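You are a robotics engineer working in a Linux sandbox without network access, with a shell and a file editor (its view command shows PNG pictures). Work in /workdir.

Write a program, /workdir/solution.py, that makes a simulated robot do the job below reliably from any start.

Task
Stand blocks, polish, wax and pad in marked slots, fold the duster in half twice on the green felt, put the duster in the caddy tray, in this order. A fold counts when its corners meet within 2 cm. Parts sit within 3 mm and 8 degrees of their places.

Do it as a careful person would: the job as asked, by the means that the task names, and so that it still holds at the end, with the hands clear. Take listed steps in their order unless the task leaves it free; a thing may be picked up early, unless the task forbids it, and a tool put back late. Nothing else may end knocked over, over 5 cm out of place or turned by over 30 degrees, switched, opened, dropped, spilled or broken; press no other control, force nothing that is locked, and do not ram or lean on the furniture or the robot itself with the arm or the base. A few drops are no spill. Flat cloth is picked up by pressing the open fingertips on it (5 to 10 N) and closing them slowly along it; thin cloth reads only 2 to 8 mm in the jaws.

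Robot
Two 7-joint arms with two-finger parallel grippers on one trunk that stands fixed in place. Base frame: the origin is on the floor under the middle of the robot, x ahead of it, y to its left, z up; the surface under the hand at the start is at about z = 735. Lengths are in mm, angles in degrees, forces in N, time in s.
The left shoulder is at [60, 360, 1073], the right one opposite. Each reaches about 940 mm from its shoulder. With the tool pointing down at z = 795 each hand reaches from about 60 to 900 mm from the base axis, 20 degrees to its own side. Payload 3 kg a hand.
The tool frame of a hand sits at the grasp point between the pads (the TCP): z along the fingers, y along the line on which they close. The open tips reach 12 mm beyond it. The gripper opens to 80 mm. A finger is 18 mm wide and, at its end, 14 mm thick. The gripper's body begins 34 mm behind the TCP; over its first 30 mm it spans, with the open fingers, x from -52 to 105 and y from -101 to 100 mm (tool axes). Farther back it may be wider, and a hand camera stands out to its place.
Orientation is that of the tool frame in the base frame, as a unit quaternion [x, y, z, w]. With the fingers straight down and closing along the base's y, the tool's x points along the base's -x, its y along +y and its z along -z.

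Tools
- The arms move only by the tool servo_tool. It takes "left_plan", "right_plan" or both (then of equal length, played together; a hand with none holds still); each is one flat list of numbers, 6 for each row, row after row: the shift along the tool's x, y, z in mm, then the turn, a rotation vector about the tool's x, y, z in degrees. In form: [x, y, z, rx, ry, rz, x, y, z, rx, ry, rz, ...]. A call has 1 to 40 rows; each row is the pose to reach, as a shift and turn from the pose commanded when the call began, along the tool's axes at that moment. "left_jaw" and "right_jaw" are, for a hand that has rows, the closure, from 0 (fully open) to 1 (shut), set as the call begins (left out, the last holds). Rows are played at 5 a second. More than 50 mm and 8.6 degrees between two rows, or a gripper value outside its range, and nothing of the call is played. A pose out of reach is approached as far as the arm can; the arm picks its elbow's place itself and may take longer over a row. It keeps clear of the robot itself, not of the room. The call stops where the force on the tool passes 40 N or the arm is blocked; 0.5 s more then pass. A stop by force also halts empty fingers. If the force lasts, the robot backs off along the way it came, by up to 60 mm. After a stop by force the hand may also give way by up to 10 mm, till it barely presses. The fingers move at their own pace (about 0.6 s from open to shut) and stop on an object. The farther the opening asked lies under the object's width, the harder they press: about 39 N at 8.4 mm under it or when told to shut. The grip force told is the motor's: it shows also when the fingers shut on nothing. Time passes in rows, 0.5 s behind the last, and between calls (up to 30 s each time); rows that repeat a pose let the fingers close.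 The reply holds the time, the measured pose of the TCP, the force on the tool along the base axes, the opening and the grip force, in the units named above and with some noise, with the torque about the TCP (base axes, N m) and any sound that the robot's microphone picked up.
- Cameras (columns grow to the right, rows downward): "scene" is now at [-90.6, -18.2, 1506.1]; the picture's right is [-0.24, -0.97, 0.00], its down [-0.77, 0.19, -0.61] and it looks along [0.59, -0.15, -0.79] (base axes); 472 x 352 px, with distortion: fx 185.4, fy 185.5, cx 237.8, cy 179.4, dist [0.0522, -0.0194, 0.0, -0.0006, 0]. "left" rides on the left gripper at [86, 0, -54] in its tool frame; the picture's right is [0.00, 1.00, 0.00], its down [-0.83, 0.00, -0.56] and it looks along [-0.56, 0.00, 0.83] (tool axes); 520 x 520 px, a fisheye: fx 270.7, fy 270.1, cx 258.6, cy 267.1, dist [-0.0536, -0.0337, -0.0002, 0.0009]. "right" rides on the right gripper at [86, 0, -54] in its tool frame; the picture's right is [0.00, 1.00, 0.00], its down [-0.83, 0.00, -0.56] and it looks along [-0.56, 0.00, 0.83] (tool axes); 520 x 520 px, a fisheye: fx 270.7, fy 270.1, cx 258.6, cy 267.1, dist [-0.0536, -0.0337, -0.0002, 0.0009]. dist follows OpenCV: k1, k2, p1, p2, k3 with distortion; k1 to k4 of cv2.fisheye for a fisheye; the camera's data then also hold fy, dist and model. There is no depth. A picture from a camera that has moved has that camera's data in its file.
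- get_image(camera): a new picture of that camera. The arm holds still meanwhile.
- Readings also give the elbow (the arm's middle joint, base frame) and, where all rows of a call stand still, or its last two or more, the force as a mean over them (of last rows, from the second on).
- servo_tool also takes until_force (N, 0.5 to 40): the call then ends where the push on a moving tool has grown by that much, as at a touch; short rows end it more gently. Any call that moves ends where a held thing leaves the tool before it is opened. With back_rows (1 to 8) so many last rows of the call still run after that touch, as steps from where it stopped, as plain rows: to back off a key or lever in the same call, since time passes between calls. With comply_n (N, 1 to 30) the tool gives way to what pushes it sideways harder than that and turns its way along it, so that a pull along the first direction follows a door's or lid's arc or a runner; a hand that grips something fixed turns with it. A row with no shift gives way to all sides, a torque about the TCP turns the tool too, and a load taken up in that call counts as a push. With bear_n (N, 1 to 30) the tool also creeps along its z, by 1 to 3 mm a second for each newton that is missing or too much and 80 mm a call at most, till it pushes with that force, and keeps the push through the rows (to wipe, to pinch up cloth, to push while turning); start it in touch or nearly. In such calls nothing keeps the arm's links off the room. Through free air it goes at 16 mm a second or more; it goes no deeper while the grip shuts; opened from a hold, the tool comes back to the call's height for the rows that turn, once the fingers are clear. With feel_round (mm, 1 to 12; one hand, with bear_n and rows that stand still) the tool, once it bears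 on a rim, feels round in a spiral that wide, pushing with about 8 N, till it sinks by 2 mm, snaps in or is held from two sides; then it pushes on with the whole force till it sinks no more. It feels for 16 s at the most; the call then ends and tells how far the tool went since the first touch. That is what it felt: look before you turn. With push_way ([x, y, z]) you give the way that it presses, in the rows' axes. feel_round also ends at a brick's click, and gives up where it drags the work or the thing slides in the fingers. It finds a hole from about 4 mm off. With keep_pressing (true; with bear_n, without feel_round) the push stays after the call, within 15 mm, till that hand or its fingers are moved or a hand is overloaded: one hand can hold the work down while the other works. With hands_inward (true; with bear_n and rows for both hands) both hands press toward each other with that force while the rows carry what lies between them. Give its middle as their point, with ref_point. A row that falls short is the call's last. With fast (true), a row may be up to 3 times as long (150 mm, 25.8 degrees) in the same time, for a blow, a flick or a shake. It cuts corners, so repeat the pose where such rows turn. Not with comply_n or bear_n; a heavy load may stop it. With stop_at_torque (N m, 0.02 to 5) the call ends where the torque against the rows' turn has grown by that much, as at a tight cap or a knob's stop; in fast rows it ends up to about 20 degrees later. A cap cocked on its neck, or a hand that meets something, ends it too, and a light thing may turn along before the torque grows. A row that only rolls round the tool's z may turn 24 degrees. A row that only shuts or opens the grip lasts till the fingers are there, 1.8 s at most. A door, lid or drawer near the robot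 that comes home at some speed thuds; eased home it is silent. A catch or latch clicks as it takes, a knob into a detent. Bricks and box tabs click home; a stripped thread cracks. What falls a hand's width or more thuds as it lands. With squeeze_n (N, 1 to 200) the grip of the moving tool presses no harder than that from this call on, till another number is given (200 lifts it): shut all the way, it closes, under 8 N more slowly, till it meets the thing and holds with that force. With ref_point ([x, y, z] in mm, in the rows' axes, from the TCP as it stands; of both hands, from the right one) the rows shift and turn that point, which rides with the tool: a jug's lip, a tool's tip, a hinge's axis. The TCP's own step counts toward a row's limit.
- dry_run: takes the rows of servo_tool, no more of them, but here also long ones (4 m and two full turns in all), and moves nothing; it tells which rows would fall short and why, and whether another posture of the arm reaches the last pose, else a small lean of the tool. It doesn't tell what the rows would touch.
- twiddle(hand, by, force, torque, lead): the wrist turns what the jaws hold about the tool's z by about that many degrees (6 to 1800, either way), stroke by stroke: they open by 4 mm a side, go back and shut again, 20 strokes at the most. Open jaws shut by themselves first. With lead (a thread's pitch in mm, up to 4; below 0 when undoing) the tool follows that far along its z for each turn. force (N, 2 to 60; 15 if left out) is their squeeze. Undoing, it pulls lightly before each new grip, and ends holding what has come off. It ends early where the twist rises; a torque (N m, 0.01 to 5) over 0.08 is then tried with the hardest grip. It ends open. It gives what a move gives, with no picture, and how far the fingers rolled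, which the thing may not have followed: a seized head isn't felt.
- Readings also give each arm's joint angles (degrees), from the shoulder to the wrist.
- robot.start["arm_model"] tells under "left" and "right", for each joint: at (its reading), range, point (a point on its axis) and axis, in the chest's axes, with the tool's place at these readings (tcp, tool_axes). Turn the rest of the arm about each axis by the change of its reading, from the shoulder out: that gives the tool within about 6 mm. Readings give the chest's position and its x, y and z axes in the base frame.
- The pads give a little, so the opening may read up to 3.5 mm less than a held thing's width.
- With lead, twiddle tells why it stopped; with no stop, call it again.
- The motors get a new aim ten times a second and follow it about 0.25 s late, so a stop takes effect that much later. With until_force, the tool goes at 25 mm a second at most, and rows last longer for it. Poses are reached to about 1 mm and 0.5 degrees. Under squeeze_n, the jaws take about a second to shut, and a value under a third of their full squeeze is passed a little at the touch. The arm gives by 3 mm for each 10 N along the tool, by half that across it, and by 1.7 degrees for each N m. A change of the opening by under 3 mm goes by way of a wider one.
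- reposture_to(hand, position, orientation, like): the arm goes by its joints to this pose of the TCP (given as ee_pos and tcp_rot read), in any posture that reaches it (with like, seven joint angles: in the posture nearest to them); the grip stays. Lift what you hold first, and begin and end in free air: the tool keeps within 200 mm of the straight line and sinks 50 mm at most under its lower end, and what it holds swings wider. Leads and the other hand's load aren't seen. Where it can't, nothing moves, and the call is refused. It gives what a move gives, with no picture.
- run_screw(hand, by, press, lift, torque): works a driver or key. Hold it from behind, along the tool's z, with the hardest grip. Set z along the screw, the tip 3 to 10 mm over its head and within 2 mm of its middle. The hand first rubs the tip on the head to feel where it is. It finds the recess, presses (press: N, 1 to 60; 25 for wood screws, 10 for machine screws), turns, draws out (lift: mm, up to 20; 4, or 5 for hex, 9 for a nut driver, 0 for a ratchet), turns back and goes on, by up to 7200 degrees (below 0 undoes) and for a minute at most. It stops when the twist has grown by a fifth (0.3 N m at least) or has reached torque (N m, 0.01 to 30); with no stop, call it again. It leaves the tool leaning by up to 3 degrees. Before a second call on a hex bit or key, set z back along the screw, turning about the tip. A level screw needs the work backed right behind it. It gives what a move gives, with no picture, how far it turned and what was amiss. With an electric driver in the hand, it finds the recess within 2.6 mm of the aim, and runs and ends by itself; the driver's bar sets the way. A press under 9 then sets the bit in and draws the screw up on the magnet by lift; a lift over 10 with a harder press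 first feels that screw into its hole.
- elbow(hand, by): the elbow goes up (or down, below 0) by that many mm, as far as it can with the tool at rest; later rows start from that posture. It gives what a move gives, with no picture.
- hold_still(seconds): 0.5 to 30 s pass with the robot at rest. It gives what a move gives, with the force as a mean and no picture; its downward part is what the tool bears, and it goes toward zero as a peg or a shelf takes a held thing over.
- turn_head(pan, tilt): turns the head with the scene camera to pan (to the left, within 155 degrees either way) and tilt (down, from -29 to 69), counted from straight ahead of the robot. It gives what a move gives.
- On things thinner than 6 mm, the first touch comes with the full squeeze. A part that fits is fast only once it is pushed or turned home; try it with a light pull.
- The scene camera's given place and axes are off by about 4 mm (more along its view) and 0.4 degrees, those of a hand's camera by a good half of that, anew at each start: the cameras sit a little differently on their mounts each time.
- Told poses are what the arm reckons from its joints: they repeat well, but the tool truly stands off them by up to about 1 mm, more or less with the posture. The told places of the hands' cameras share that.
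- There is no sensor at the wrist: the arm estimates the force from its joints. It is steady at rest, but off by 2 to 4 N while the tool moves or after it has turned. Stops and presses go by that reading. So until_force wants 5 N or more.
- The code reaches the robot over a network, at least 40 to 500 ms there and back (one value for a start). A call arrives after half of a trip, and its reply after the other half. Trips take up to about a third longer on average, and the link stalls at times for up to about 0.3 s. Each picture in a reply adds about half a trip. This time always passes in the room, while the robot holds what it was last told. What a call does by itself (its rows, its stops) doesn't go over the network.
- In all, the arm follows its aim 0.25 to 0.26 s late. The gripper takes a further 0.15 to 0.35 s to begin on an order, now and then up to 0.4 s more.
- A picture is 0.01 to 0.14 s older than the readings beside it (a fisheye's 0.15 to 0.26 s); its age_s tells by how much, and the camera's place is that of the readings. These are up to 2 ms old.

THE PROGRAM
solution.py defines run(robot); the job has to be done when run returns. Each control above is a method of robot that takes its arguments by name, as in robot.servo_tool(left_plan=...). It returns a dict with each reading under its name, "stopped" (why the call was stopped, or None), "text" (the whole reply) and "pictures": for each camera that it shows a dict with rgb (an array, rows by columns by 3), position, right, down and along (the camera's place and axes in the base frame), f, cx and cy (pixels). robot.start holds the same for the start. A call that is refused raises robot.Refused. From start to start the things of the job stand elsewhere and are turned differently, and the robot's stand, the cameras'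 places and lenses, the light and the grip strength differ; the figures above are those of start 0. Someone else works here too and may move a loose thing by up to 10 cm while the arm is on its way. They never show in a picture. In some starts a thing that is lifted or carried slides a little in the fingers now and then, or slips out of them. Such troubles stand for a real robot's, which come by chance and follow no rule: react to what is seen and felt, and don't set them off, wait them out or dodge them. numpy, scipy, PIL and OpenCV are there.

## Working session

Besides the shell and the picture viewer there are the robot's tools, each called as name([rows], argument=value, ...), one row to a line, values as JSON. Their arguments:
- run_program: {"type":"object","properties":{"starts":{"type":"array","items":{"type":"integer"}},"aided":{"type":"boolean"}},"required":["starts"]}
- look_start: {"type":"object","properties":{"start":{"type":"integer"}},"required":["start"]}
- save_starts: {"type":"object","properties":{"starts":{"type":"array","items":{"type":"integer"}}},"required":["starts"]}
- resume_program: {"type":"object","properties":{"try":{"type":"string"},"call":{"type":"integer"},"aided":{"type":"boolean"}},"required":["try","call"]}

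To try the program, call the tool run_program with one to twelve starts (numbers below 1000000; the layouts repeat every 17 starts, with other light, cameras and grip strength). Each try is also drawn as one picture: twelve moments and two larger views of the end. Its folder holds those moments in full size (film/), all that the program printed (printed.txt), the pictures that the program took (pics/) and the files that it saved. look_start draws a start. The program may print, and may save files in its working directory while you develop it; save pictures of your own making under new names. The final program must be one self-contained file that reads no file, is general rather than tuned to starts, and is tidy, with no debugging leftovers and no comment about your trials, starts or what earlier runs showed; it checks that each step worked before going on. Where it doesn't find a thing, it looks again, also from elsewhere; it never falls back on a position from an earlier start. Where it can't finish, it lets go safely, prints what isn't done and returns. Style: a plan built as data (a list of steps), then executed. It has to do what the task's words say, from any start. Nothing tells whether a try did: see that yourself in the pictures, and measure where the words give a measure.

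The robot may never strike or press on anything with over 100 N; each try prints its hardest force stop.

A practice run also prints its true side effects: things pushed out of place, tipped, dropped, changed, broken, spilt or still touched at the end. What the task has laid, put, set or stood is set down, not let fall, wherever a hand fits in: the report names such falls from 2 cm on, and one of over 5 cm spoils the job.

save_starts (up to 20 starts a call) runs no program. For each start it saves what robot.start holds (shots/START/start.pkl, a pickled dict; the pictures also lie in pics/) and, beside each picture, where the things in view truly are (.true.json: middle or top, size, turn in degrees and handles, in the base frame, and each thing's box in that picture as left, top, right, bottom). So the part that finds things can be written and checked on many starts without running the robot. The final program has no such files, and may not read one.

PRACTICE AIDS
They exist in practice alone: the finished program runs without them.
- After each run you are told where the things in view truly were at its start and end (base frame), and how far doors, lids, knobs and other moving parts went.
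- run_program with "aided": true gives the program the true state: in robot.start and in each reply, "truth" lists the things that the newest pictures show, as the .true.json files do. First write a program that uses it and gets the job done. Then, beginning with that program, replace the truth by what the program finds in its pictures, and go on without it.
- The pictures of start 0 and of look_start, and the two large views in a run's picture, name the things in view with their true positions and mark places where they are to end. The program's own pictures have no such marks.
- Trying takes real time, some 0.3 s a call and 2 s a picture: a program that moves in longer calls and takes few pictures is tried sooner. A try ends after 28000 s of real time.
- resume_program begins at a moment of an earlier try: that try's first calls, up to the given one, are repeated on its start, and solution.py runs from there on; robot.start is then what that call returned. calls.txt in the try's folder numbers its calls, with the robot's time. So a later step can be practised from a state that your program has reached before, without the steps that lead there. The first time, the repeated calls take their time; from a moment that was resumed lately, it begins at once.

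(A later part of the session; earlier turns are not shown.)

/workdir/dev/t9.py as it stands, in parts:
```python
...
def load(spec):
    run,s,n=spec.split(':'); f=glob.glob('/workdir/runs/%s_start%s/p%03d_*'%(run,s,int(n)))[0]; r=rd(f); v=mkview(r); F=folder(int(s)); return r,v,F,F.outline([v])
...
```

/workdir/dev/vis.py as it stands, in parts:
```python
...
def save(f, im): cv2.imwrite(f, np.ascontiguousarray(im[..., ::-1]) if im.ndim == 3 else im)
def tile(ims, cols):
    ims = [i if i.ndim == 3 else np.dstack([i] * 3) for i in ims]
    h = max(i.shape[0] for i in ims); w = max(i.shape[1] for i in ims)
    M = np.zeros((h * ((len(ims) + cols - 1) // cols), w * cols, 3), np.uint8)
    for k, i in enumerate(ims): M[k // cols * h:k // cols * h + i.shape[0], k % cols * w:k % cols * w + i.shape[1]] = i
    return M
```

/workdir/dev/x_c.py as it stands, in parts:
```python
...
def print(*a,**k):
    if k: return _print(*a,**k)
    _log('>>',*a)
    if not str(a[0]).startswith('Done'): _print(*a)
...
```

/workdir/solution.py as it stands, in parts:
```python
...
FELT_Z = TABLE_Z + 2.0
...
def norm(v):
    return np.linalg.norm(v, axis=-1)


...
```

run_program(starts=[116,117,118,119,120,121,122,123,124,125])

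```text
start 116: the program ran to its end; ended at 689 s after 324 calls; force stops 0; side effects: none; picture: runs/108_start116/film.png
truly, at the start (base frame, mm): purple sanding block middle [503.0, 173.0, 765.0], turned -61.0 degrees; red sanding block middle [382.0, 49.0, 767.0], turned 145.0 degrees; orange sanding block middle [433.0, 207.0, 765.0], turned -174.0 degrees; green sanding block middle [370.0, 201.0, 765.0], turned 33.0 degrees; blue sanding block middle [587.0, 28.0, 767.0], turned -39.0 degrees; polish bottle middle [508.0, 249.0, 782.0], turned -77.0 degrees; wax tin middle [596.0, 176.0, 762.0], turned 25.0 degrees; buffing pad middle [383.0, 130.0, 773.0], turned 20.0 degrees; duster middle [742.0, 107.0, 752.0], its own corners [[686.0, 206.0, 736.0], [779.0, 202.0, 737.0], [726.0, 40.0, 736.0], [668.0, 76.0, 738.0]], 25% lying open; green felt top [514.0, -106.0, 737.0], turned 90.0 degrees; caddy tray top [626.0, -436.0, 741.0], turned -90.0 degrees; finishing caddy middle [542.0, -436.0, 752.0], turned -90.0 degrees
truly, at the end (base frame, mm): purple sanding block middle [393.0, -342.0, 773.0], turned -90.0 degrees; red sanding block middle [392.0, -388.0, 773.0], turned 90.0 degrees; orange sanding block middle [392.0, -436.0, 773.0], turned 90.0 degrees; green sanding block middle [392.0, -483.0, 773.0], turned -90.0 degrees; blue sanding block middle [393.0, -529.0, 773.0], turned -90.0 degrees; polish bottle middle [471.0, -358.0, 790.0], turned -78.0 degrees; wax tin middle [471.0, -436.0, 770.0], turned 26.0 degrees; buffing pad middle [471.0, -514.0, 781.0], turned 20.0 degrees; duster middle [625.0, -439.0, 744.0], its own corners [[684.0, -361.0, 743.0], [683.0, -363.0, 742.0], [685.0, -367.0, 742.0], [688.0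, -368.0, 742.0]], 26% lying open; green felt top [514.0, -106.0, 737.0], turned 90.0 degrees; caddy tray top [626.0, -436.0, 741.0], turned -90.0 degrees; finishing caddy middle [542.0, -436.0, 752.0], turned -90.0 degrees; blue work t-shirt middle [479.0, -848.0, 785.0], its own corners (two of the hem, then the upper outer ends) [[436.0, -947.0, 741.0], [455.0, -915.0, 740.0], [519.0, -945.0, 769.0], [505.0, -945.0, 743.0]], the middle of its top edge [501.0, -790.0, 818.0], 12% lying open; washing basket middle [485.0, -845.0, 777.0], turned -180.0 degrees
Done: find the felt and the caddy.
Done: stand the sanding blocks in their slots.
Done: stand the polish in its slot.
Done: stand the wax in its slot.
Done: stand the pad in its slot.
Done: spread the duster on the felt.
Done: fold the duster in half.
Done: fold the duster in half again.
Done: put the duster in the tray.

start 117: the program ran to its end; ended at 1935 s after 905 calls; force stops 0; side effects: none; picture: runs/108_start117/film.png
truly, at the start (base frame, mm): purple sanding block middle [332.0, 257.0, 765.0], turned -117.0 degrees; red sanding block middle [375.0, -39.0, 767.0], turned -124.0 degrees; orange sanding block middle [533.0, -18.0, 767.0], turned -100.0 degrees; green sanding block middle [494.0, 190.0, 765.0], turned -89.0 degrees; blue sanding block middle [345.0, 77.0, 767.0], turned 34.0 degrees; polish bottle middle [406.0, 214.0, 782.0], turned -173.0 degrees; wax tin middle [484.0, 256.0, 762.0], turned 17.0 degrees; buffing pad middle [524.0, 139.0, 774.0], turned 85.0 degrees; duster middle [692.0, 169.0, 750.0], its own corners [[606.0, 228.0, 736.0], [686.0, 266.0, 745.0], [724.0, 94.0, 736.0], [624.0, 100.0, 738.0]], 26% lying open; green felt top [464.0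, -56.0, 737.0], turned 90.0 degrees; caddy tray top [576.0, -386.0, 741.0], turned -90.0 degrees; finishing caddy middle [492.0, -386.0, 752.0], turned -90.0 degrees
truly, at the end (base frame, mm): purple sanding block middle [342.0, -293.0, 773.0], turned -90.0 degrees; red sanding block middle [343.0, -339.0, 773.0], turned -90.0 degrees; orange sanding block middle [342.0, -386.0, 773.0], turned -90.0 degrees; green sanding block middle [342.0, -433.0, 773.0], turned 90.0 degrees; blue sanding block middle [343.0, -480.0, 773.0], turned -89.0 degrees; polish bottle middle [420.0, -307.0, 790.0], turned -172.0 degrees; wax tin middle [422.0, -386.0, 770.0], turned 18.0 degrees; buffing pad middle [421.0, -464.0, 781.0], turned 85.0 degrees; duster middle [577.0, -394.0, 746.0], its own corners [[653.0, -349.0, 746.0], [643.0, -315.0, 742.0], [642.0, -317.0, 743.0], [628.0, -347.0, 753.0]], 26% lying open; green felt top [464.0, -56.0, 737.0], turned 90.0 degrees; caddy tray top [576.0, -386.0, 741.0], turned -90.0 degrees; finishing caddy middle [492.0, -386.0, 752.0], turned -90.0 degrees; blue work t-shirt middle [429.0, -798.0, 785.0], its own corners (two of the hem, then the upper outer ends) [[386.0, -897.0, 741.0], [405.0, -865.0, 740.0], [469.0, -895.0, 769.0], [455.0, -895.0, 743.0]], the middle of its top edge [451.0, -740.0, 818.0], 12% lying open; washing basket middle [435.0, -795.0, 777.0], turned -180.0 degrees
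Done: find the felt and the caddy.
Done: stand the sanding blocks in their slots.
Done: stand the polish in its slot.
Done: stand the wax in its slot.
Done: stand the pad in its slot.
Done: spread the duster on the felt.
Done: fold the duster in half.
Done: fold the duster in half again.
Done: put the duster in the tray.

start 118: the program ran to its end; ended at 830 s after 416 calls; force stops 0; side effects: none; picture: runs/108_start118/film.png
truly, at the start (base frame, mm): purple sanding block middle [543.0, 188.0, 765.0], turned -133.0 degrees; red sanding block middle [479.0, 225.0, 765.0], turned 26.0 degrees; orange sanding block middle [540.0, 264.0, 765.0], turned 124.0 degrees; green sanding block middle [402.0, 210.0, 765.0], turned 124.0 degrees; blue sanding block middle [736.0, 34.0, 767.0], turned -165.0 degrees; polish bottle middle [397.0, 295.0, 782.0], turned 162.0 degrees; wax tin middle [606.0, 271.0, 762.0], turned -95.0 degrees; buffing pad middle [468.0, 30.0, 775.0], turned -79.0 degrees; duster middle [809.0, 203.0, 751.0], its own corners [[741.0, 284.0, 736.0], [826.0, 294.0, 739.0], [827.0, 119.0, 736.0], [710.0, 168.0, 737.0]], 27% lying open; green felt top [564.0, -56.0, 737.0], turned 90.0 degrees; caddy tray top [676.0, -386.0, 741.0], turned -90.0 degrees; finishing caddy middle [592.0, -386.0, 752.0], turned -90.0 degrees; door lever middle [972.0, 511.0, 1021.0], turned to -0.0 degrees (shut 0.0, open 40.0)
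truly, at the end (base frame, mm): purple sanding block middle [442.0, -292.0, 773.0], turned -90.0 degrees; red sanding block middle [442.0, -340.0, 773.0], turned -90.0 degrees; orange sanding block middle [442.0, -386.0, 773.0], turned 90.0 degrees; green sanding block middle [442.0, -433.0, 773.0], turned 90.0 degrees; blue sanding block middle [443.0, -480.0, 773.0], turned 91.0 degrees; polish bottle middle [521.0, -308.0, 790.0], turned 162.0 degrees; wax tin middle [521.0, -386.0, 770.0], turned -96.0 degrees; buffing pad middle [522.0, -465.0, 781.0], turned -79.0 degrees; duster middle [675.0, -398.0, 744.0], its own corners [[739.0, -322.0, 746.0], [736.0, -326.0, 748.0], [743.0, -325.0, 742.0], [737.0, -325.0, 744.0]], 26% lying open; green felt top [564.0, -56.0, 737.0], turned 90.0 degrees; caddy tray top [676.0, -386.0, 741.0], turned -90.0 degrees; finishing caddy middle [592.0, -386.0, 752.0], turned -90.0 degrees; blue work t-shirt middle [529.0, -799.0, 785.0], its own corners (two of the hem, then the upper outer ends) [[486.0, -897.0, 741.0], [505.0, -865.0, 740.0], [569.0, -895.0, 769.0], [554.0, -895.0, 743.0]], the middle of its top edge [551.0, -740.0, 818.0], 12% lying open; washing basket middle [535.0, -795.0, 777.0], turned 180.0 degrees
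truly, parts that move: door lever turns from 0 (shut) to 40 (open) degrees: -0 at the start, -0 to -0 on the way, -0 at the end
Done: find the felt and the caddy.
Done: stand the sanding blocks in their slots.
Done: stand the polish in its slot.
Done: stand the wax in its slot.
Done: stand the pad in its slot.
Done: spread the duster on the felt.
Done: fold the duster in half.
Done: fold the duster in half again.
Done: put the duster in the tray.

start 119: the program ran to its end; ended at 771 s after 380 calls; force stops 0; side effects: none; picture: runs/108_start119/film.png
truly, at the start (base frame, mm): purple sanding block middle [532.0, -40.0, 767.0], turned 147.0 degrees; red sanding block middle [501.0, 110.0, 765.0], turned -5.0 degrees; orange sanding block middle [480.0, -145.0, 767.0], turned -20.0 degrees; green sanding block middle [601.0, 94.0, 765.0], turned -21.0 degrees; blue sanding block middle [357.0, 90.0, 765.0], turned 53.0 degrees; polish bottle middle [425.0, 128.0, 782.0], turned 83.0 degrees; wax tin middle [379.0, -54.0, 764.0], turned 166.0 degrees; buffing pad middle [454.0, 64.0, 773.0], turned -90.0 degrees; duster middle [707.0, 128.0, 750.0], its own corners [[655.0, 195.0, 736.0], [723.0, 233.0, 741.0], [724.0, 43.0, 736.0], [643.0, 49.0, 736.0]], 29% lying open; green felt top [514.0, -156.0, 737.0], turned 90.0 degrees; caddy tray top [626.0, -486.0, 741.0], turned -90.0 degrees; finishing caddy middle [542.0, -486.0, 752.0], turned -90.0 degrees
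truly, at the end (base frame, mm): purple sanding block middle [392.0, -391.0, 773.0], turned 90.0 degrees; red sanding block middle [392.0, -439.0, 773.0], turned -90.0 degrees; orange sanding block middle [392.0, -486.0, 773.0], turned -90.0 degrees; green sanding block middle [393.0, -533.0, 773.0], turned -90.0 degrees; blue sanding block middle [393.0, -580.0, 773.0], turned 90.0 degrees; polish bottle middle [471.0, -408.0, 790.0], turned 83.0 degrees; wax tin middle [471.0, -486.0, 770.0], turned 166.0 degrees; buffing pad middle [471.0, -564.0, 781.0], turned -89.0 degrees; duster middle [626.0, -490.0, 745.0], its own corners [[691.0, -415.0, 743.0], [690.0, -420.0, 742.0], [688.0, -418.0, 742.0], [686.0, -417.0, 743.0]], 25% lying open; green felt top [514.0, -156.0, 737.0], turned 90.0 degrees; caddy tray top [626.0, -486.0, 741.0], turned -90.0 degrees; finishing caddy middle [542.0, -486.0, 752.0], turned -90.0 degrees; blue work t-shirt middle [479.0, -898.0, 785.0], its own corners (two of the hem, then the upper outer ends) [[436.0, -997.0, 741.0], [455.0, -965.0, 740.0], [519.0, -995.0, 769.0], [505.0, -995.0, 743.0]], the middle of its top edge [501.0, -840.0, 818.0], 12% lying open; washing basket middle [485.0, -895.0, 777.0], turned -180.0 degrees
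Done: find the felt and the caddy.
Done: stand the sanding blocks in their slots.
Done: stand the polish in its slot.
Done: stand the wax in its slot.
Done: stand the pad in its slot.
Done: spread the duster on the felt.
Done: fold the duster in half.
Done: fold the duster in half again.
Done: put the duster in the tray.

start 120: the program ran to its end; ended at 694 s after 339 calls; force stops 0; side effects: none; picture: runs/108_start120/film.png
truly, at the start (base frame, mm): purple sanding block middle [453.0, 258.0, 765.0], turned 79.0 degrees; red sanding block middle [464.0, 142.0, 765.0], turned 8.0 degrees; orange sanding block middle [413.0, -77.0, 767.0], turned -95.0 degrees; green sanding block middle [396.0, 44.0, 767.0], turned -146.0 degrees; blue sanding block middle [422.0, -21.0, 767.0], turned 113.0 degrees; polish bottle middle [375.0, 228.0, 782.0], turned 15.0 degrees; wax tin middle [539.0, 146.0, 762.0], turned 169.0 degrees; buffing pad middle [395.0, 139.0, 773.0], turned -69.0 degrees; duster middle [753.0, 128.0, 753.0], its own corners [[717.0, 229.0, 738.0], [801.0, 217.0, 747.0], [753.0, 29.0, 736.0], [654.0, 111.0, 736.0]], 25% lying open; green felt top [514.0, -106.0, 737.0], turned 90.0 degrees; caddy tray top [626.0, -436.0, 741.0], turned -90.0 degrees; finishing caddy middle [542.0, -436.0, 752.0], turned -90.0 degrees
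truly, at the end (base frame, mm): purple sanding block middle [392.0, -342.0, 773.0], turned 90.0 degrees; red sanding block middle [392.0, -389.0, 773.0], turned -90.0 degrees; orange sanding block middle [392.0, -436.0, 773.0], turned -90.0 degrees; green sanding block middle [392.0, -483.0, 773.0], turned -90.0 degrees; blue sanding block middle [392.0, -530.0, 773.0], turned 90.0 degrees; polish bottle middle [471.0, -358.0, 790.0], turned 11.0 degrees; wax tin middle [470.0, -436.0, 770.0], turned 169.0 degrees; buffing pad middle [471.0, -515.0, 781.0], turned -69.0 degrees; duster middle [625.0, -437.0, 744.0], its own corners [[691.0, -361.0, 747.0], [685.0, -364.0, 745.0], [691.0, -366.0, 743.0], [687.0, -366.0, 742.0]], 25% lying open; green felt top [514.0, -106.0, 737.0], turned 90.0 degrees; caddy tray top [626.0, -436.0, 741.0], turned -90.0 degrees; finishing caddy middle [542.0, -436.0, 752.0], turned -90.0 degrees; blue work t-shirt middle [479.0, -849.0, 785.0], its own corners (two of the hem, then the upper outer ends) [[436.0, -947.0, 741.0], [455.0, -915.0, 740.0], [519.0, -945.0, 769.0], [504.0, -945.0, 743.0]], the middle of its top edge [501.0, -790.0, 818.0], 12% lying open; washing basket middle [485.0, -845.0, 777.0], turned 180.0 degrees
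Done: find the felt and the caddy.
Done: stand the sanding blocks in their slots.
Done: stand the polish in its slot.
Done: stand the wax in its slot.
Done: stand the pad in its slot.
Done: spread the duster on the felt.
Done: fold the duster in half.
Done: fold the duster in half again.
Done: put the duster in the tray.

start 121: the program ran to its end; ended at 842 s after 385 calls; force stops 0; side effects: none; picture: runs/108_start121/film.png
truly, at the start (base frame, mm): purple sanding block middle [501.0, -39.0, 767.0], turned -116.0 degrees; red sanding block middle [495.0, 107.0, 765.0], turned 143.0 degrees; orange sanding block middle [694.0, -54.0, 767.0], turned -133.0 degrees; green sanding block middle [432.0, 131.0, 765.0], turned -3.0 degrees; blue sanding block middle [377.0, 137.0, 765.0], turned -162.0 degrees; polish bottle middle [534.0, 186.0, 782.0], turned -176.0 degrees; wax tin middle [466.0, 273.0, 762.0], turned -158.0 degrees; buffing pad middle [555.0, 26.0, 775.0], turned -104.0 degrees; duster middle [803.0, 161.0, 752.0], its own corners [[732.0, 242.0, 736.0], [822.0, 262.0, 744.0], [817.0, 65.0, 736.0], [710.0, 168.0, 741.0]], 28% lying open; green felt top [564.0, -106.0, 737.0], turned 90.0 degrees; caddy tray top [676.0, -436.0, 741.0], turned -90.0 degrees; finishing caddy middle [592.0, -436.0, 752.0], turned -90.0 degrees; door lever middle [972.0, 461.0, 1021.0], turned to -0.0 degrees (shut 0.0, open 40.0)
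truly, at the end (base frame, mm): purple sanding block middle [441.0, -342.0, 773.0], turned -90.0 degrees; red sanding block middle [443.0, -389.0, 773.0], turned 90.0 degrees; orange sanding block middle [441.0, -436.0, 773.0], turned -90.0 degrees; green sanding block middle [442.0, -483.0, 773.0], turned -90.0 degrees; blue sanding block middle [443.0, -530.0, 773.0], turned -90.0 degrees; polish bottle middle [521.0, -357.0, 790.0], turned -176.0 degrees; wax tin middle [522.0, -436.0, 770.0], turned -158.0 degrees; buffing pad middle [521.0, -515.0, 781.0], turned -103.0 degrees; duster middle [680.0, -438.0, 744.0], its own corners [[744.0, -367.0, 745.0], [751.0, -371.0, 746.0], [754.0, -376.0, 742.0], [743.0, -372.0, 745.0]], 26% lying open; green felt top [564.0, -106.0, 737.0], turned 90.0 degrees; caddy tray top [676.0, -436.0, 741.0], turned -90.0 degrees; finishing caddy middle [592.0, -436.0, 752.0], turned -90.0 degrees; blue work t-shirt middle [529.0, -849.0, 785.0], its own corners (two of the hem, then the upper outer ends) [[486.0, -947.0, 741.0], [505.0, -915.0, 740.0], [569.0, -945.0, 769.0], [554.0, -945.0, 743.0]], the middle of its top edge [551.0, -790.0, 818.0], 12% lying open; washing basket middle [535.0, -845.0, 777.0], turned 180.0 degrees
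truly, parts that move: door lever turns from 0 (shut) to 40 (open) degrees: -0 at the start, -0 to -0 on the way, -0 at the end
Done: find the felt and the caddy.
Done: stand the sanding blocks in their slots.
Done: stand the polish in its slot.
Done: stand the wax in its slot.
Done: stand the pad in its slot.
Done: spread the duster on the felt.
Done: fold the duster in half.
Done: fold the duster in half again.
Done: put the duster in the tray.

start 122: the program ran to its end; ended at 1973 s after 881 calls; force stops 0; side effects: none; picture: runs/108_start122/film.png
truly, at the start (base frame, mm): purple sanding block middle [643.0, -58.0, 767.0], turned 175.0 degrees; red sanding block middle [353.0, 168.0, 765.0], turned 54.0 degrees; orange sanding block middle [430.0, 109.0, 765.0], turned 38.0 degrees; green sanding block middle [441.0, 188.0, 765.0], turned -105.0 degrees; blue sanding block middle [364.0, 78.0, 765.0], turned 165.0 degrees; polish bottle middle [544.0, 196.0, 782.0], turned 39.0 degrees; wax tin middle [499.0, 101.0, 762.0], turned 86.0 degrees; buffing pad middle [536.0, -92.0, 775.0], turned 122.0 degrees; duster middle [754.0, 56.0, 752.0], its own corners [[688.0, 139.0, 739.0], [772.0, 150.0, 736.0], [756.0, -31.0, 736.0], [670.0, 10.0, 738.0]], 26% lying open; green felt top [514.0, -156.0, 737.0], turned 90.0 degrees; caddy tray top [626.0, -486.0, 741.0], turned -90.0 degrees; finishing caddy middle [542.0, -486.0, 752.0], turned -90.0 degrees; door lever middle [922.0, 412.0, 1021.0], turned to -0.0 degrees (shut 0.0, open 40.0)
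truly, at the end (base frame, mm): purple sanding block middle [392.0, -392.0, 773.0], turned 90.0 degrees; red sanding block middle [392.0, -439.0, 773.0], turned 90.0 degrees; orange sanding block middle [392.0, -485.0, 773.0], turned 90.0 degrees; green sanding block middle [393.0, -532.0, 773.0], turned -90.0 degrees; blue sanding block middle [392.0, -580.0, 773.0], turned -90.0 degrees; polish bottle middle [470.0, -408.0, 790.0], turned 39.0 degrees; wax tin middle [472.0, -486.0, 770.0], turned 86.0 degrees; buffing pad middle [471.0, -563.0, 781.0], turned 123.0 degrees; duster middle [684.0, -4.0, 744.0], its own corners [[628.0, 159.0, 749.0], [675.0, 39.0, 736.0], [644.0, -150.0, 766.0], [619.0, -118.0, 739.0]], 41% lying open; green felt top [514.0, -156.0, 737.0], turned 90.0 degrees; caddy tray top [626.0, -486.0, 741.0], turned -90.0 degrees; finishing caddy middle [542.0, -486.0, 752.0], turned -90.0 degrees; blue work t-shirt middle [479.0, -898.0, 785.0], its own corners (two of the hem, then the upper outer ends) [[436.0, -997.0, 741.0], [455.0, -965.0, 740.0], [519.0, -995.0, 769.0], [505.0, -995.0, 743.0]], the middle of its top edge [501.0, -840.0, 818.0], 12% lying open; washing basket middle [485.0, -895.0, 777.0], turned -180.0 degrees
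truly, parts that move: door lever turns from 0 (shut) to 40 (open) degrees: -0 at the start, -0 to -0 on the way, -0 at the end
Done: find the felt and the caddy.
Done: stand the sanding blocks in their slots.
Done: stand the polish in its slot.
Done: stand the wax in its slot.
Done: stand the pad in its slot.
Failed to spread the duster on the felt: the duster would not lie flat.
Failed to spread the duster on the felt: the duster would not lie flat.
Failed to spread the duster on the felt: the duster would not lie flat.
Failed to spread the duster on the felt: the duster would not lie flat.
Failed to spread the duster on the felt: the duster would not lie flat.
Failed to spread the duster on the felt: the duster would not lie flat.
Failed to spread the duster on the felt: the duster would not lie flat.
Not done: spread the duster on the felt.
Not done: fold the duster in half.
Not done: fold the duster in half again.
Not done: put the duster in the tray.

start 123: the program ran to its end; ended at 666 s after 338 calls; force stops 0; side effects: none; picture: runs/108_start123/film.png
truly, at the start (base frame, mm): purple sanding block middle [336.0, 137.0, 765.0], turned 4.0 degrees; red sanding block middle [459.0, 110.0, 765.0], turned 147.0 degrees; orange sanding block middle [533.0, 113.0, 765.0], turned 74.0 degrees; green sanding block middle [307.0, 223.0, 765.0], turned -150.0 degrees; blue sanding block middle [397.0, 117.0, 765.0], turned 22.0 degrees; polish bottle middle [421.0, 239.0, 782.0], turned 91.0 degrees; wax tin middle [535.0, 171.0, 762.0], turned -102.0 degrees; buffing pad middle [352.0, 28.0, 775.0], turned 10.0 degrees; duster middle [670.0, 109.0, 751.0], its own corners [[597.0, 180.0, 740.0], [685.0, 197.0, 736.0], [668.0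, 49.0, 736.0], [594.0, 55.0, 738.0]], 24% lying open; green felt top [464.0, -106.0, 737.0], turned 90.0 degrees; caddy tray top [576.0, -436.0, 741.0], turned -90.0 degrees; door lever middle [872.0, 462.0, 1021.0], turned to -0.0 degrees (shut 0.0, open 40.0); finishing caddy middle [492.0, -436.0, 752.0], turned -90.0 degrees
truly, at the end (base frame, mm): purple sanding block middle [342.0, -341.0, 773.0], turned -90.0 degrees; red sanding block middle [342.0, -389.0, 773.0], turned 90.0 degrees; orange sanding block middle [342.0, -436.0, 773.0], turned 90.0 degrees; green sanding block middle [342.0, -483.0, 773.0], turned 90.0 degrees; blue sanding block middle [342.0, -530.0, 773.0], turned -90.0 degrees; polish bottle middle [421.0, -357.0, 790.0], turned 92.0 degrees; wax tin middle [421.0, -436.0, 770.0], turned -102.0 degrees; buffing pad middle [421.0, -514.0, 781.0], turned 11.0 degrees; duster middle [577.0, -438.0, 744.0], its own corners [[645.0, -367.0, 744.0], [643.0, -363.0, 742.0], [648.0, -369.0, 742.0], [644.0, -369.0, 747.0]], 24% lying open; green felt top [464.0, -106.0, 737.0], turned 90.0 degrees; caddy tray top [576.0, -436.0, 741.0], turned -90.0 degrees; finishing caddy middle [492.0, -436.0, 752.0], turned -90.0 degrees; blue work t-shirt middle [429.0, -848.0, 785.0], its own corners (two of the hem, then the upper outer ends) [[386.0, -947.0, 741.0], [405.0, -915.0, 740.0], [469.0, -945.0, 769.0], [455.0, -945.0, 743.0]], the middle of its top edge [451.0, -790.0, 818.0], 12% lying open; washing basket middle [435.0, -845.0, 777.0], turned -180.0 degrees
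truly, parts that move: door lever turns from 0 (shut) to 40 (open) degrees: -0 at the start, -0 to -0 on the way, -0 at the end
Done: find the felt and the caddy.
Done: stand the sanding blocks in their slots.
Done: stand the polish in its slot.
Done: stand the wax in its slot.
Done: stand the pad in its slot.
Done: spread the duster on the felt.
Done: fold the duster in half.
Done: fold the duster in half again.
Done: put the duster in the tray.

start 124: the program ran to its end; ended at 1130 s after 489 calls; force stops 0; side effects: none; picture: runs/108_start124/film.png
truly, at the start (base frame, mm): purple sanding block middle [350.0, 288.0, 765.0], turned 142.0 degrees; red sanding block middle [363.0, 6.0, 767.0], turned -131.0 degrees; orange sanding block middle [386.0, 96.0, 767.0], turned -68.0 degrees; green sanding block middle [445.0, 261.0, 765.0], turned -101.0 degrees; blue sanding block middle [362.0, 212.0, 765.0], turned -18.0 degrees; polish bottle middle [569.0, 281.0, 782.0], turned -148.0 degrees; wax tin middle [550.0, 202.0, 762.0], turned 34.0 degrees; buffing pad middle [416.0, 202.0, 773.0], turned -87.0 degrees; duster middle [731.0, 172.0, 750.0], its own corners [[668.0, 202.0, 736.0], [706.0, 272.0, 741.0], [779.0, 92.0, 736.0], [670.0, 134.0, 736.0]], 26% lying open; green felt top [514.0, -56.0, 737.0], turned 90.0 degrees; caddy tray top [626.0, -386.0, 741.0], turned -90.0 degrees; finishing caddy middle [542.0, -386.0, 752.0], turned -90.0 degrees; door lever middle [922.0, 512.0, 1021.0], turned to -0.0 degrees (shut 0.0, open 40.0)
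truly, at the end (base frame, mm): purple sanding block middle [392.0, -292.0, 773.0], turned 90.0 degrees; red sanding block middle [391.0, -339.0, 773.0], turned -90.0 degrees; orange sanding block middle [391.0, -386.0, 773.0], turned -90.0 degrees; green sanding block middle [392.0, -432.0, 773.0], turned -90.0 degrees; blue sanding block middle [392.0, -480.0, 773.0], turned -90.0 degrees; polish bottle middle [471.0, -308.0, 790.0], turned -146.0 degrees; wax tin middle [471.0, -387.0, 770.0], turned 34.0 degrees; buffing pad middle [471.0, -464.0, 781.0], turned -85.0 degrees; duster middle [624.0, -387.0, 744.0], its own corners [[685.0, -310.0, 749.0], [678.0, -328.0, 745.0], [690.0, -315.0, 746.0], [676.0, -315.0, 744.0]], 25% lying open; green felt top [514.0, -56.0, 737.0], turned 90.0 degrees; caddy tray top [626.0, -386.0, 741.0], turned -90.0 degrees; finishing caddy middle [542.0, -386.0, 752.0], turned -90.0 degrees; blue work t-shirt middle [479.0, -798.0, 785.0], its own corners (two of the hem, then the upper outer ends) [[436.0, -897.0, 741.0], [455.0, -865.0, 740.0], [519.0, -895.0, 769.0], [505.0, -895.0, 743.0]], the middle of its top edge [501.0, -740.0, 818.0], 12% lying open; washing basket middle [485.0, -795.0, 777.0], turned -180.0 degrees
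truly, parts that move: door lever turns from 0 (shut) to 40 (open) degrees: -0 at the start, -0 to -0 on the way, -0 at the end
Done: find the felt and the caddy.
Done: stand the sanding blocks in their slots.
Done: stand the polish in its slot.
Done: stand the wax in its slot.
Done: stand the pad in its slot.
Done: spread the duster on the felt.
Done: fold the duster in half.
Done: fold the duster in half again.
Done: put the duster in the tray.

start 125: the program ran to its end; ended at 746 s after 381 calls; force stops 0; side effects: none; picture: runs/108_start125/film.png
truly, at the start (base frame, mm): purple sanding block middle [469.0, 210.0, 765.0], turned -27.0 degrees; red sanding block middle [333.0, 209.0, 765.0], turned -158.0 degrees; orange sanding block middle [507.0, 52.0, 767.0], turned 106.0 degrees; green sanding block middle [577.0, 293.0, 765.0], turned 170.0 degrees; blue sanding block middle [464.0, -14.0, 767.0], turned -150.0 degrees; polish bottle middle [513.0, 300.0, 782.0], turned -78.0 degrees; wax tin middle [579.0, 198.0, 762.0], turned -159.0 degrees; buffing pad middle [408.0, 298.0, 773.0], turned 161.0 degrees; duster middle [750.0, 211.0, 751.0], its own corners [[669.0, 294.0, 736.0], [746.0, 308.0, 741.0], [794.0, 108.0, 736.0], [662.0, 193.0, 741.0]], 26% lying open; green felt top [514.0, -56.0, 737.0], turned 90.0 degrees; caddy tray top [626.0, -386.0, 741.0], turned -90.0 degrees; finishing caddy middle [542.0, -386.0, 752.0], turned -90.0 degrees
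truly, at the end (base frame, mm): purple sanding block middle [392.0, -292.0, 773.0], turned -90.0 degrees; red sanding block middle [391.0, -339.0, 773.0], turned 90.0 degrees; orange sanding block middle [392.0, -386.0, 773.0], turned 90.0 degrees; green sanding block middle [392.0, -433.0, 773.0], turned 90.0 degrees; blue sanding block middle [393.0, -479.0, 773.0], turned -90.0 degrees; polish bottle middle [471.0, -308.0, 790.0], turned -77.0 degrees; wax tin middle [471.0, -386.0, 770.0], turned -158.0 degrees; buffing pad middle [471.0, -465.0, 781.0], turned 162.0 degrees; duster middle [628.0, -388.0, 744.0], its own corners [[696.0, -316.0, 746.0], [697.0, -317.0, 742.0], [700.0, -319.0, 742.0], [696.0, -328.0, 750.0]], 24% lying open; green felt top [514.0, -56.0, 737.0], turned 90.0 degrees; caddy tray top [626.0, -386.0, 741.0], turned -90.0 degrees; finishing caddy middle [542.0, -386.0, 752.0], turned -90.0 degrees; blue work t-shirt middle [479.0, -798.0, 785.0], its own corners (two of the hem, then the upper outer ends) [[436.0, -897.0, 741.0], [455.0, -865.0, 740.0], [519.0, -895.0, 769.0], [505.0, -895.0, 743.0]], the middle of its top edge [501.0, -740.0, 818.0], 12% lying open; washing basket middle [485.0, -795.0, 777.0], turned -180.0 degrees
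truly, parts that move: door lever turns from 0 (shut) to 40 (open) degrees: -0 at the start, -0 to -0 on the way, -0 at the end
Done: find the felt and the caddy.
Done: stand the sanding blocks in their slots.
Done: stand the polish in its slot.
Done: stand the wax in its slot.
Done: stand the pad in its slot.
Done: spread the duster on the felt.
Done: fold the duster in half.
Done: fold the duster in half again.
Done: put the duster in the tray.
```

```bash
cd /workdir/dev; python3 - <<'E'
import numpy as np, itertools
C={116:[[684,-361,743],[683,-363,742],[685,-367,742],[688,-368,742]],117:[[653,-349,746],[643,-315,742],[642,-317,743],[628,-347,753]],118:[[739,-322,746],[736,-326,748],[743,-325,742],[737,-325,744]],119:[[691,-415,743],[690,-420,742],[688,-418,742],[686,-417,743]],120:[[691,-361,747],[685,-364,745],[691,-366,743],[687,-366,742]],121:[[744,-367,745],[751,-371,746],[754,-376,742],[743,-372,745]],123:[[645,-367,744],[643,-363,742],[648,-369,742],[644,-369,747]],124:[[685,-310,749],[678,-328,745],[690,-315,746],[676,-315,744]],125:[[696,-316,746],[697,-317,742],[700,-319,742],[696,-328,750]]}
print({k:round(float(max(np.linalg.norm(np.subtract(a,b)) for a,b in itertools.combinations(v,2))),1) for k,v in C.items()})
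E
for s in 116 120 123 117 122; do echo $s $(stat -c %y ../runs/108_start$s/printed.txt | cut -c12-19); done; cmp ../solution.py ../runs/108_start116/solution.py && echo "tested file"; (timeout 80 python3 v107.py 108_start117 205 & timeout 80 python3 v107.py 108_start122 205; wait)
```

```text
{116: 8.1, 117: 37.0, 118: 9.3, 119: 5.4, 120: 8.1, 121: 13.8, 123: 7.9, 124: 19.7, 125: 13.6}
116 19:15:19
120 19:15:43
123 19:14:58
117 20:09:42
122 20:07:47
tested file
33
37
```

View /tmp/v_108_start117.png

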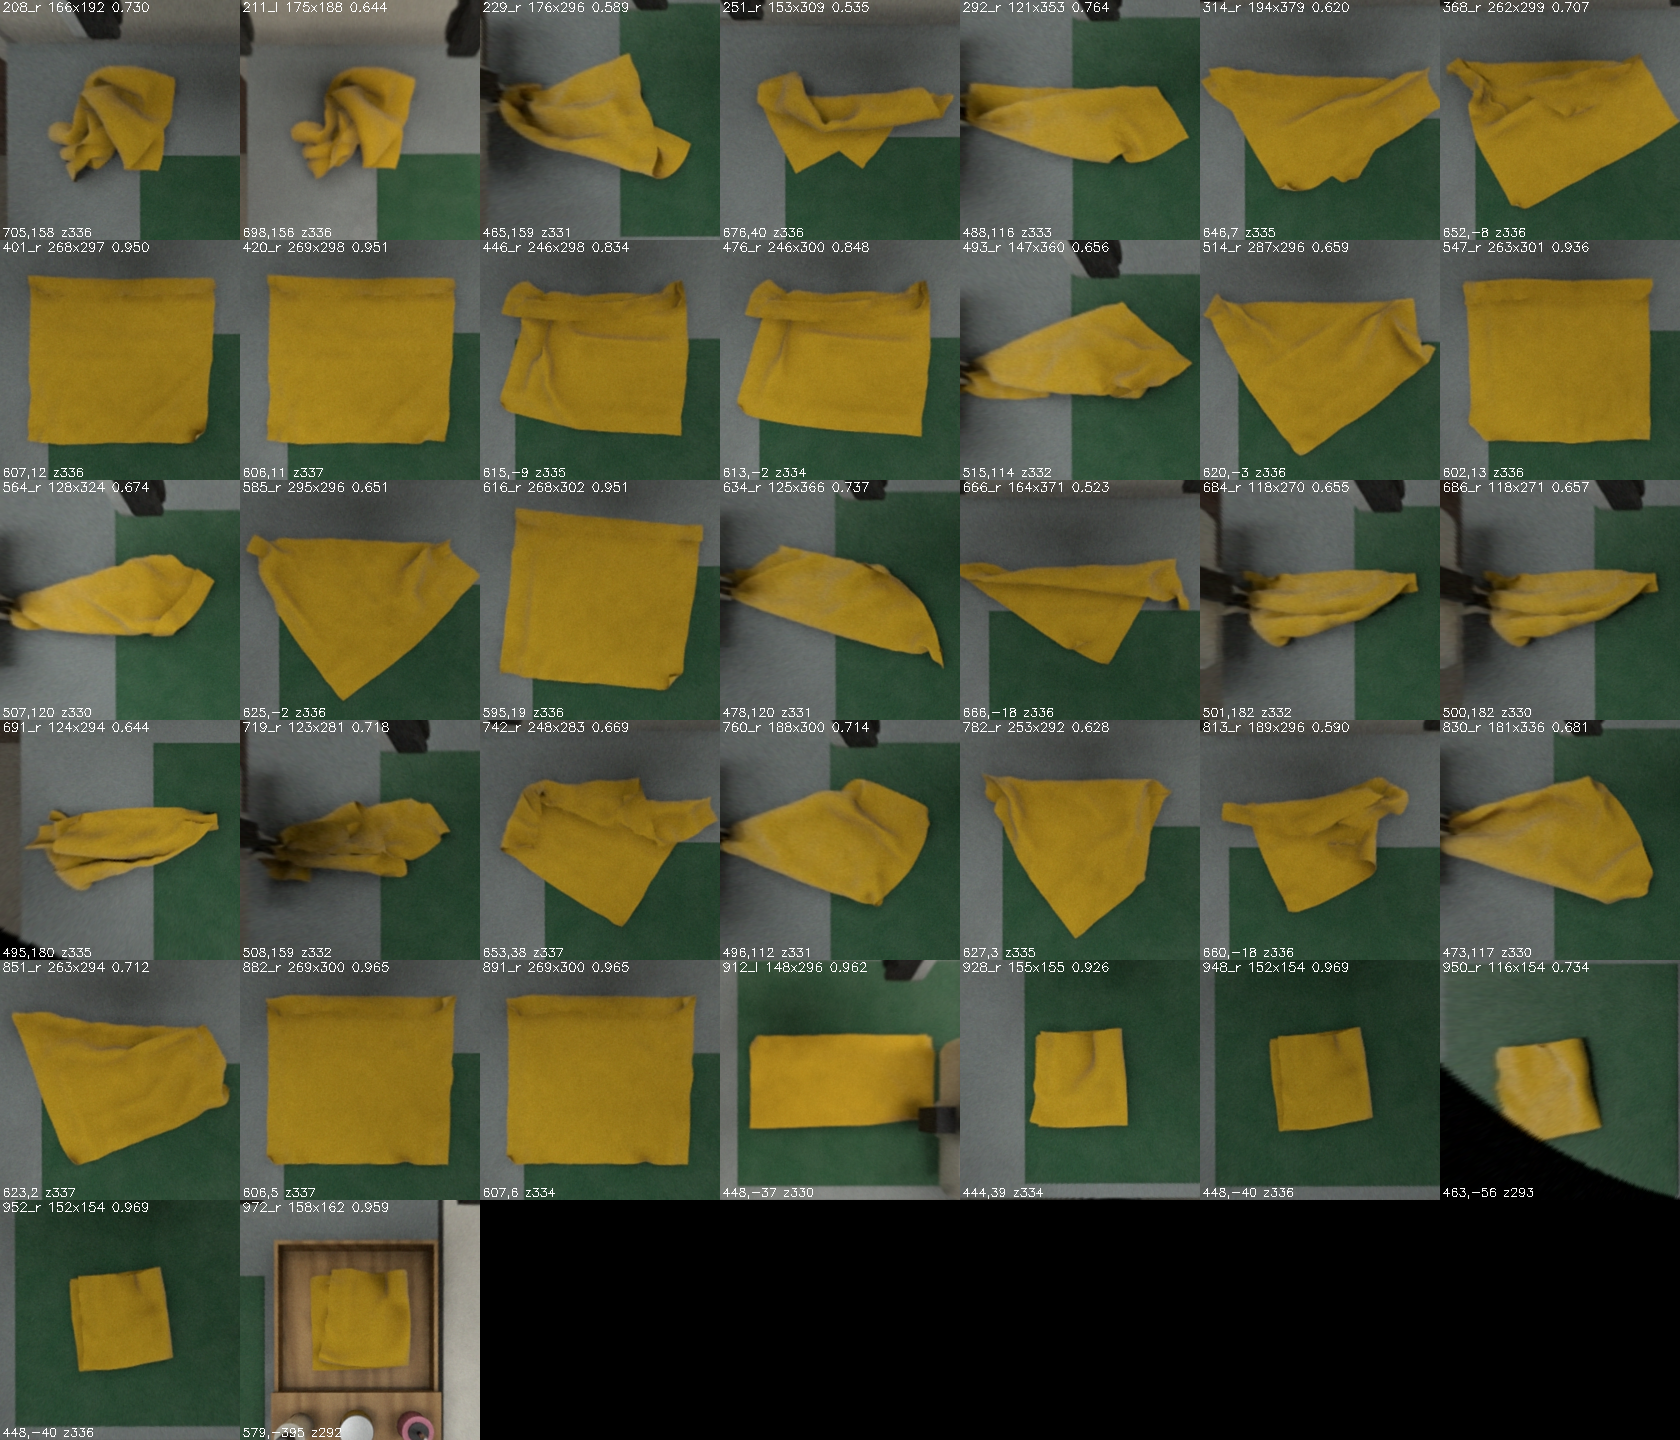

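View /tmp/v_108_start122.png

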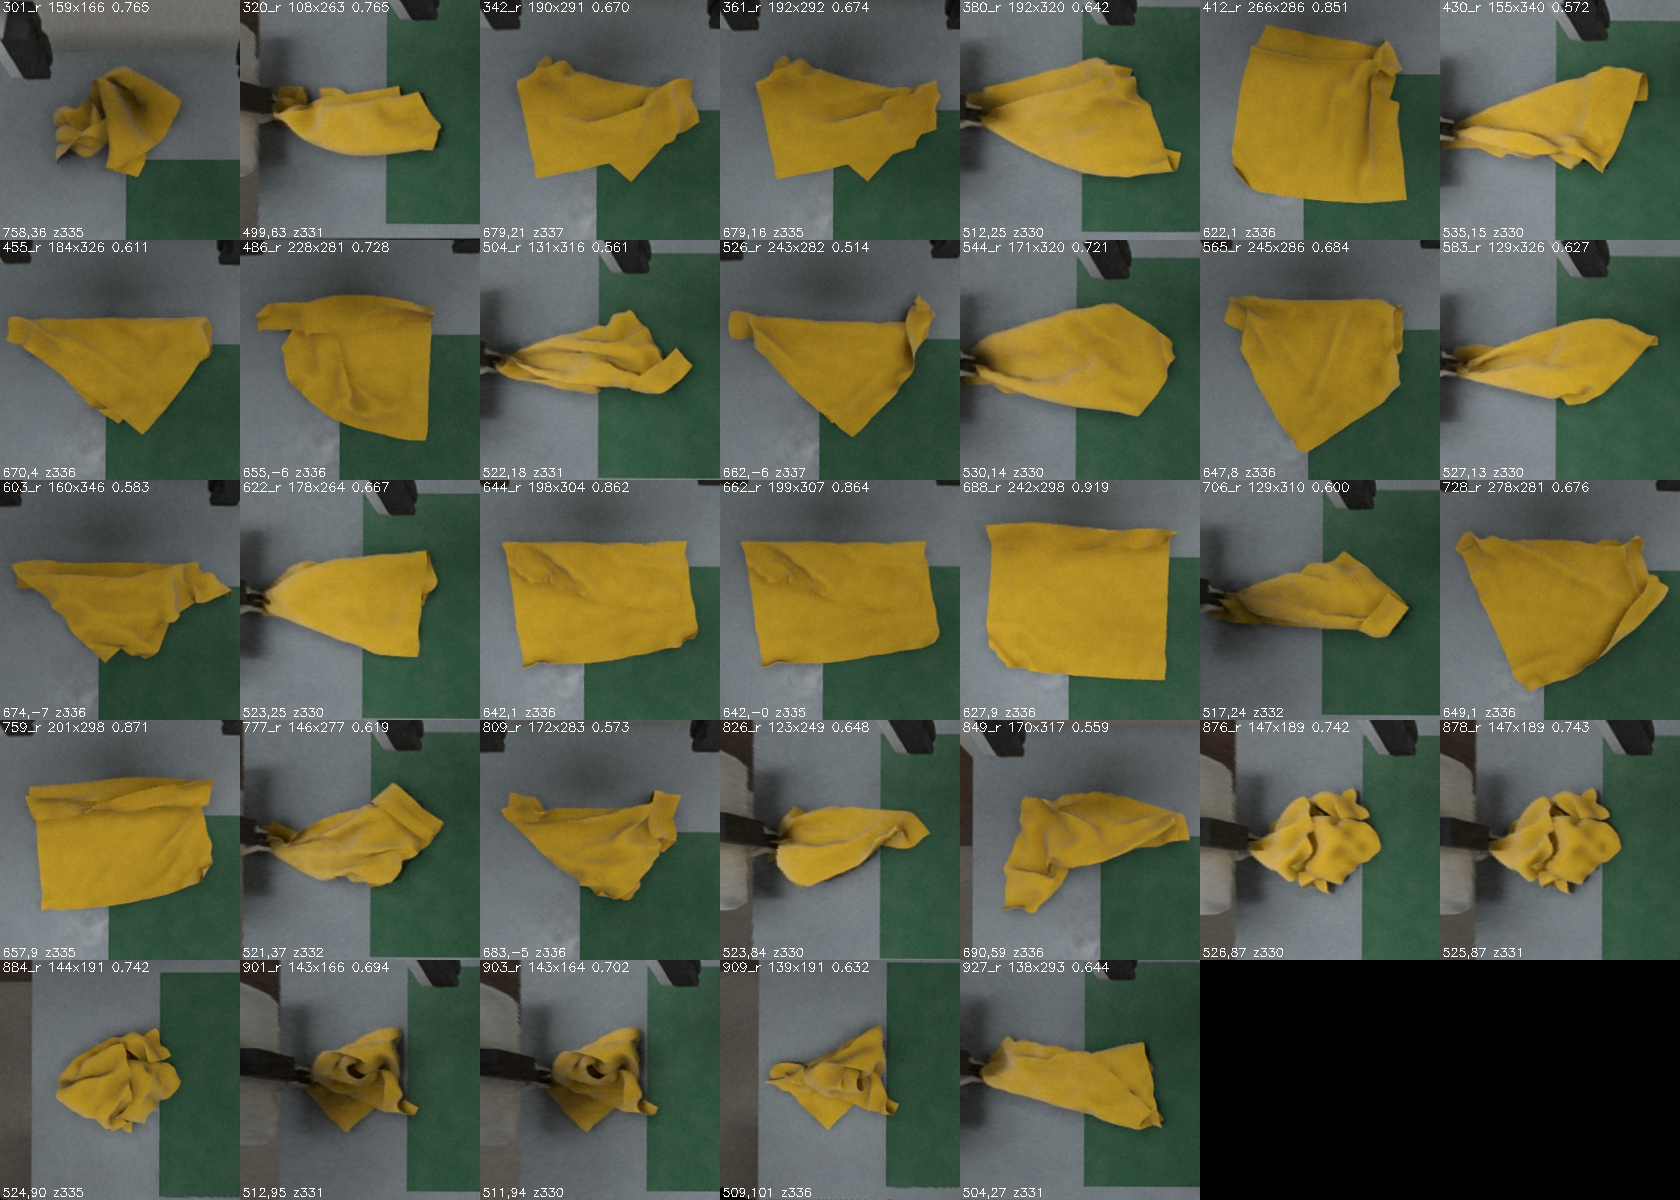

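```bash
cd /workdir/dev; cat > v108.py <<'E'
from v107 import *
for s in range(116,126):
    fs=sorted(glob.glob(f'/workdir/runs/108_start{s}/pics/*t.png')); n=0; seq=''
    for f in fs[2:]:
        p=json.load(open(f[:-4]+'.json')); z=p['position'][2]-FELT_Z
        if int(f.split('/')[-1][:3])>150 and abs(z-335)<4 and abs(p['position'][1])<8: break
        n+=1; seq+='c' if p['position'][1]<-270 else '.'
    print(s,f.split('/')[-1][:3],n,seq)
    if s==122:
        ims=[]
        for g in fs[7:2+n]:
            im=cv2.resize(np.array(Image.open(g).convert('RGB'))[110:490,70:450],(200,200),interpolation=cv2.INTER_AREA); cv2.putText(im,g.split('/')[-1][:5],(2,14),0,.5,(255,0,255)); ims.append(im)
        save('/tmp/p122.png',tile(ims,8))
E
timeout 60 python3 v108.py; timeout 60 python3 v107.py 108_start124 205; cd ..; cmp solution.py dev/sol_108.py && echo final-is-tested
```

```text
116 203 38 ccc...ccc.cc.cc.ccc.ccc..ccc.cc.cc.ccc
117 208 36 ccc....cc.ccc.cc.cc.ccc.cc.cc.cc.ccc
118 265 44 ccc....cc.ccc.cc..cccccccc..cc.cc.cc..cc.ccc
119 211 37 ccc...ccc.cc.cc.cc..ccc..cc.cc.cc.ccc
120 217 38 ccc...ccc.ccc.ccc..ccc.cc.cc.cc.cc.ccc
121 198 35 ccc...ccc.cc.cc..cc.cc.cc.cc.cc.ccc
122 301 55 ccc...ccc.cccccccc...cccc.ccc.cc.cc.cccc..ccc.cc.cc.ccc
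123 217 37 ccc...ccc.cc.cc.cc.cc..ccc.cc.ccc.ccc
124 229 36 ccc....cc.cc.cc..cc.cc.cc..cc.cc.ccc
125 222 38 ccc....cc.ccc.cc.cc.cc..ccc..cc.cc.ccc
20
final-is-tested
```

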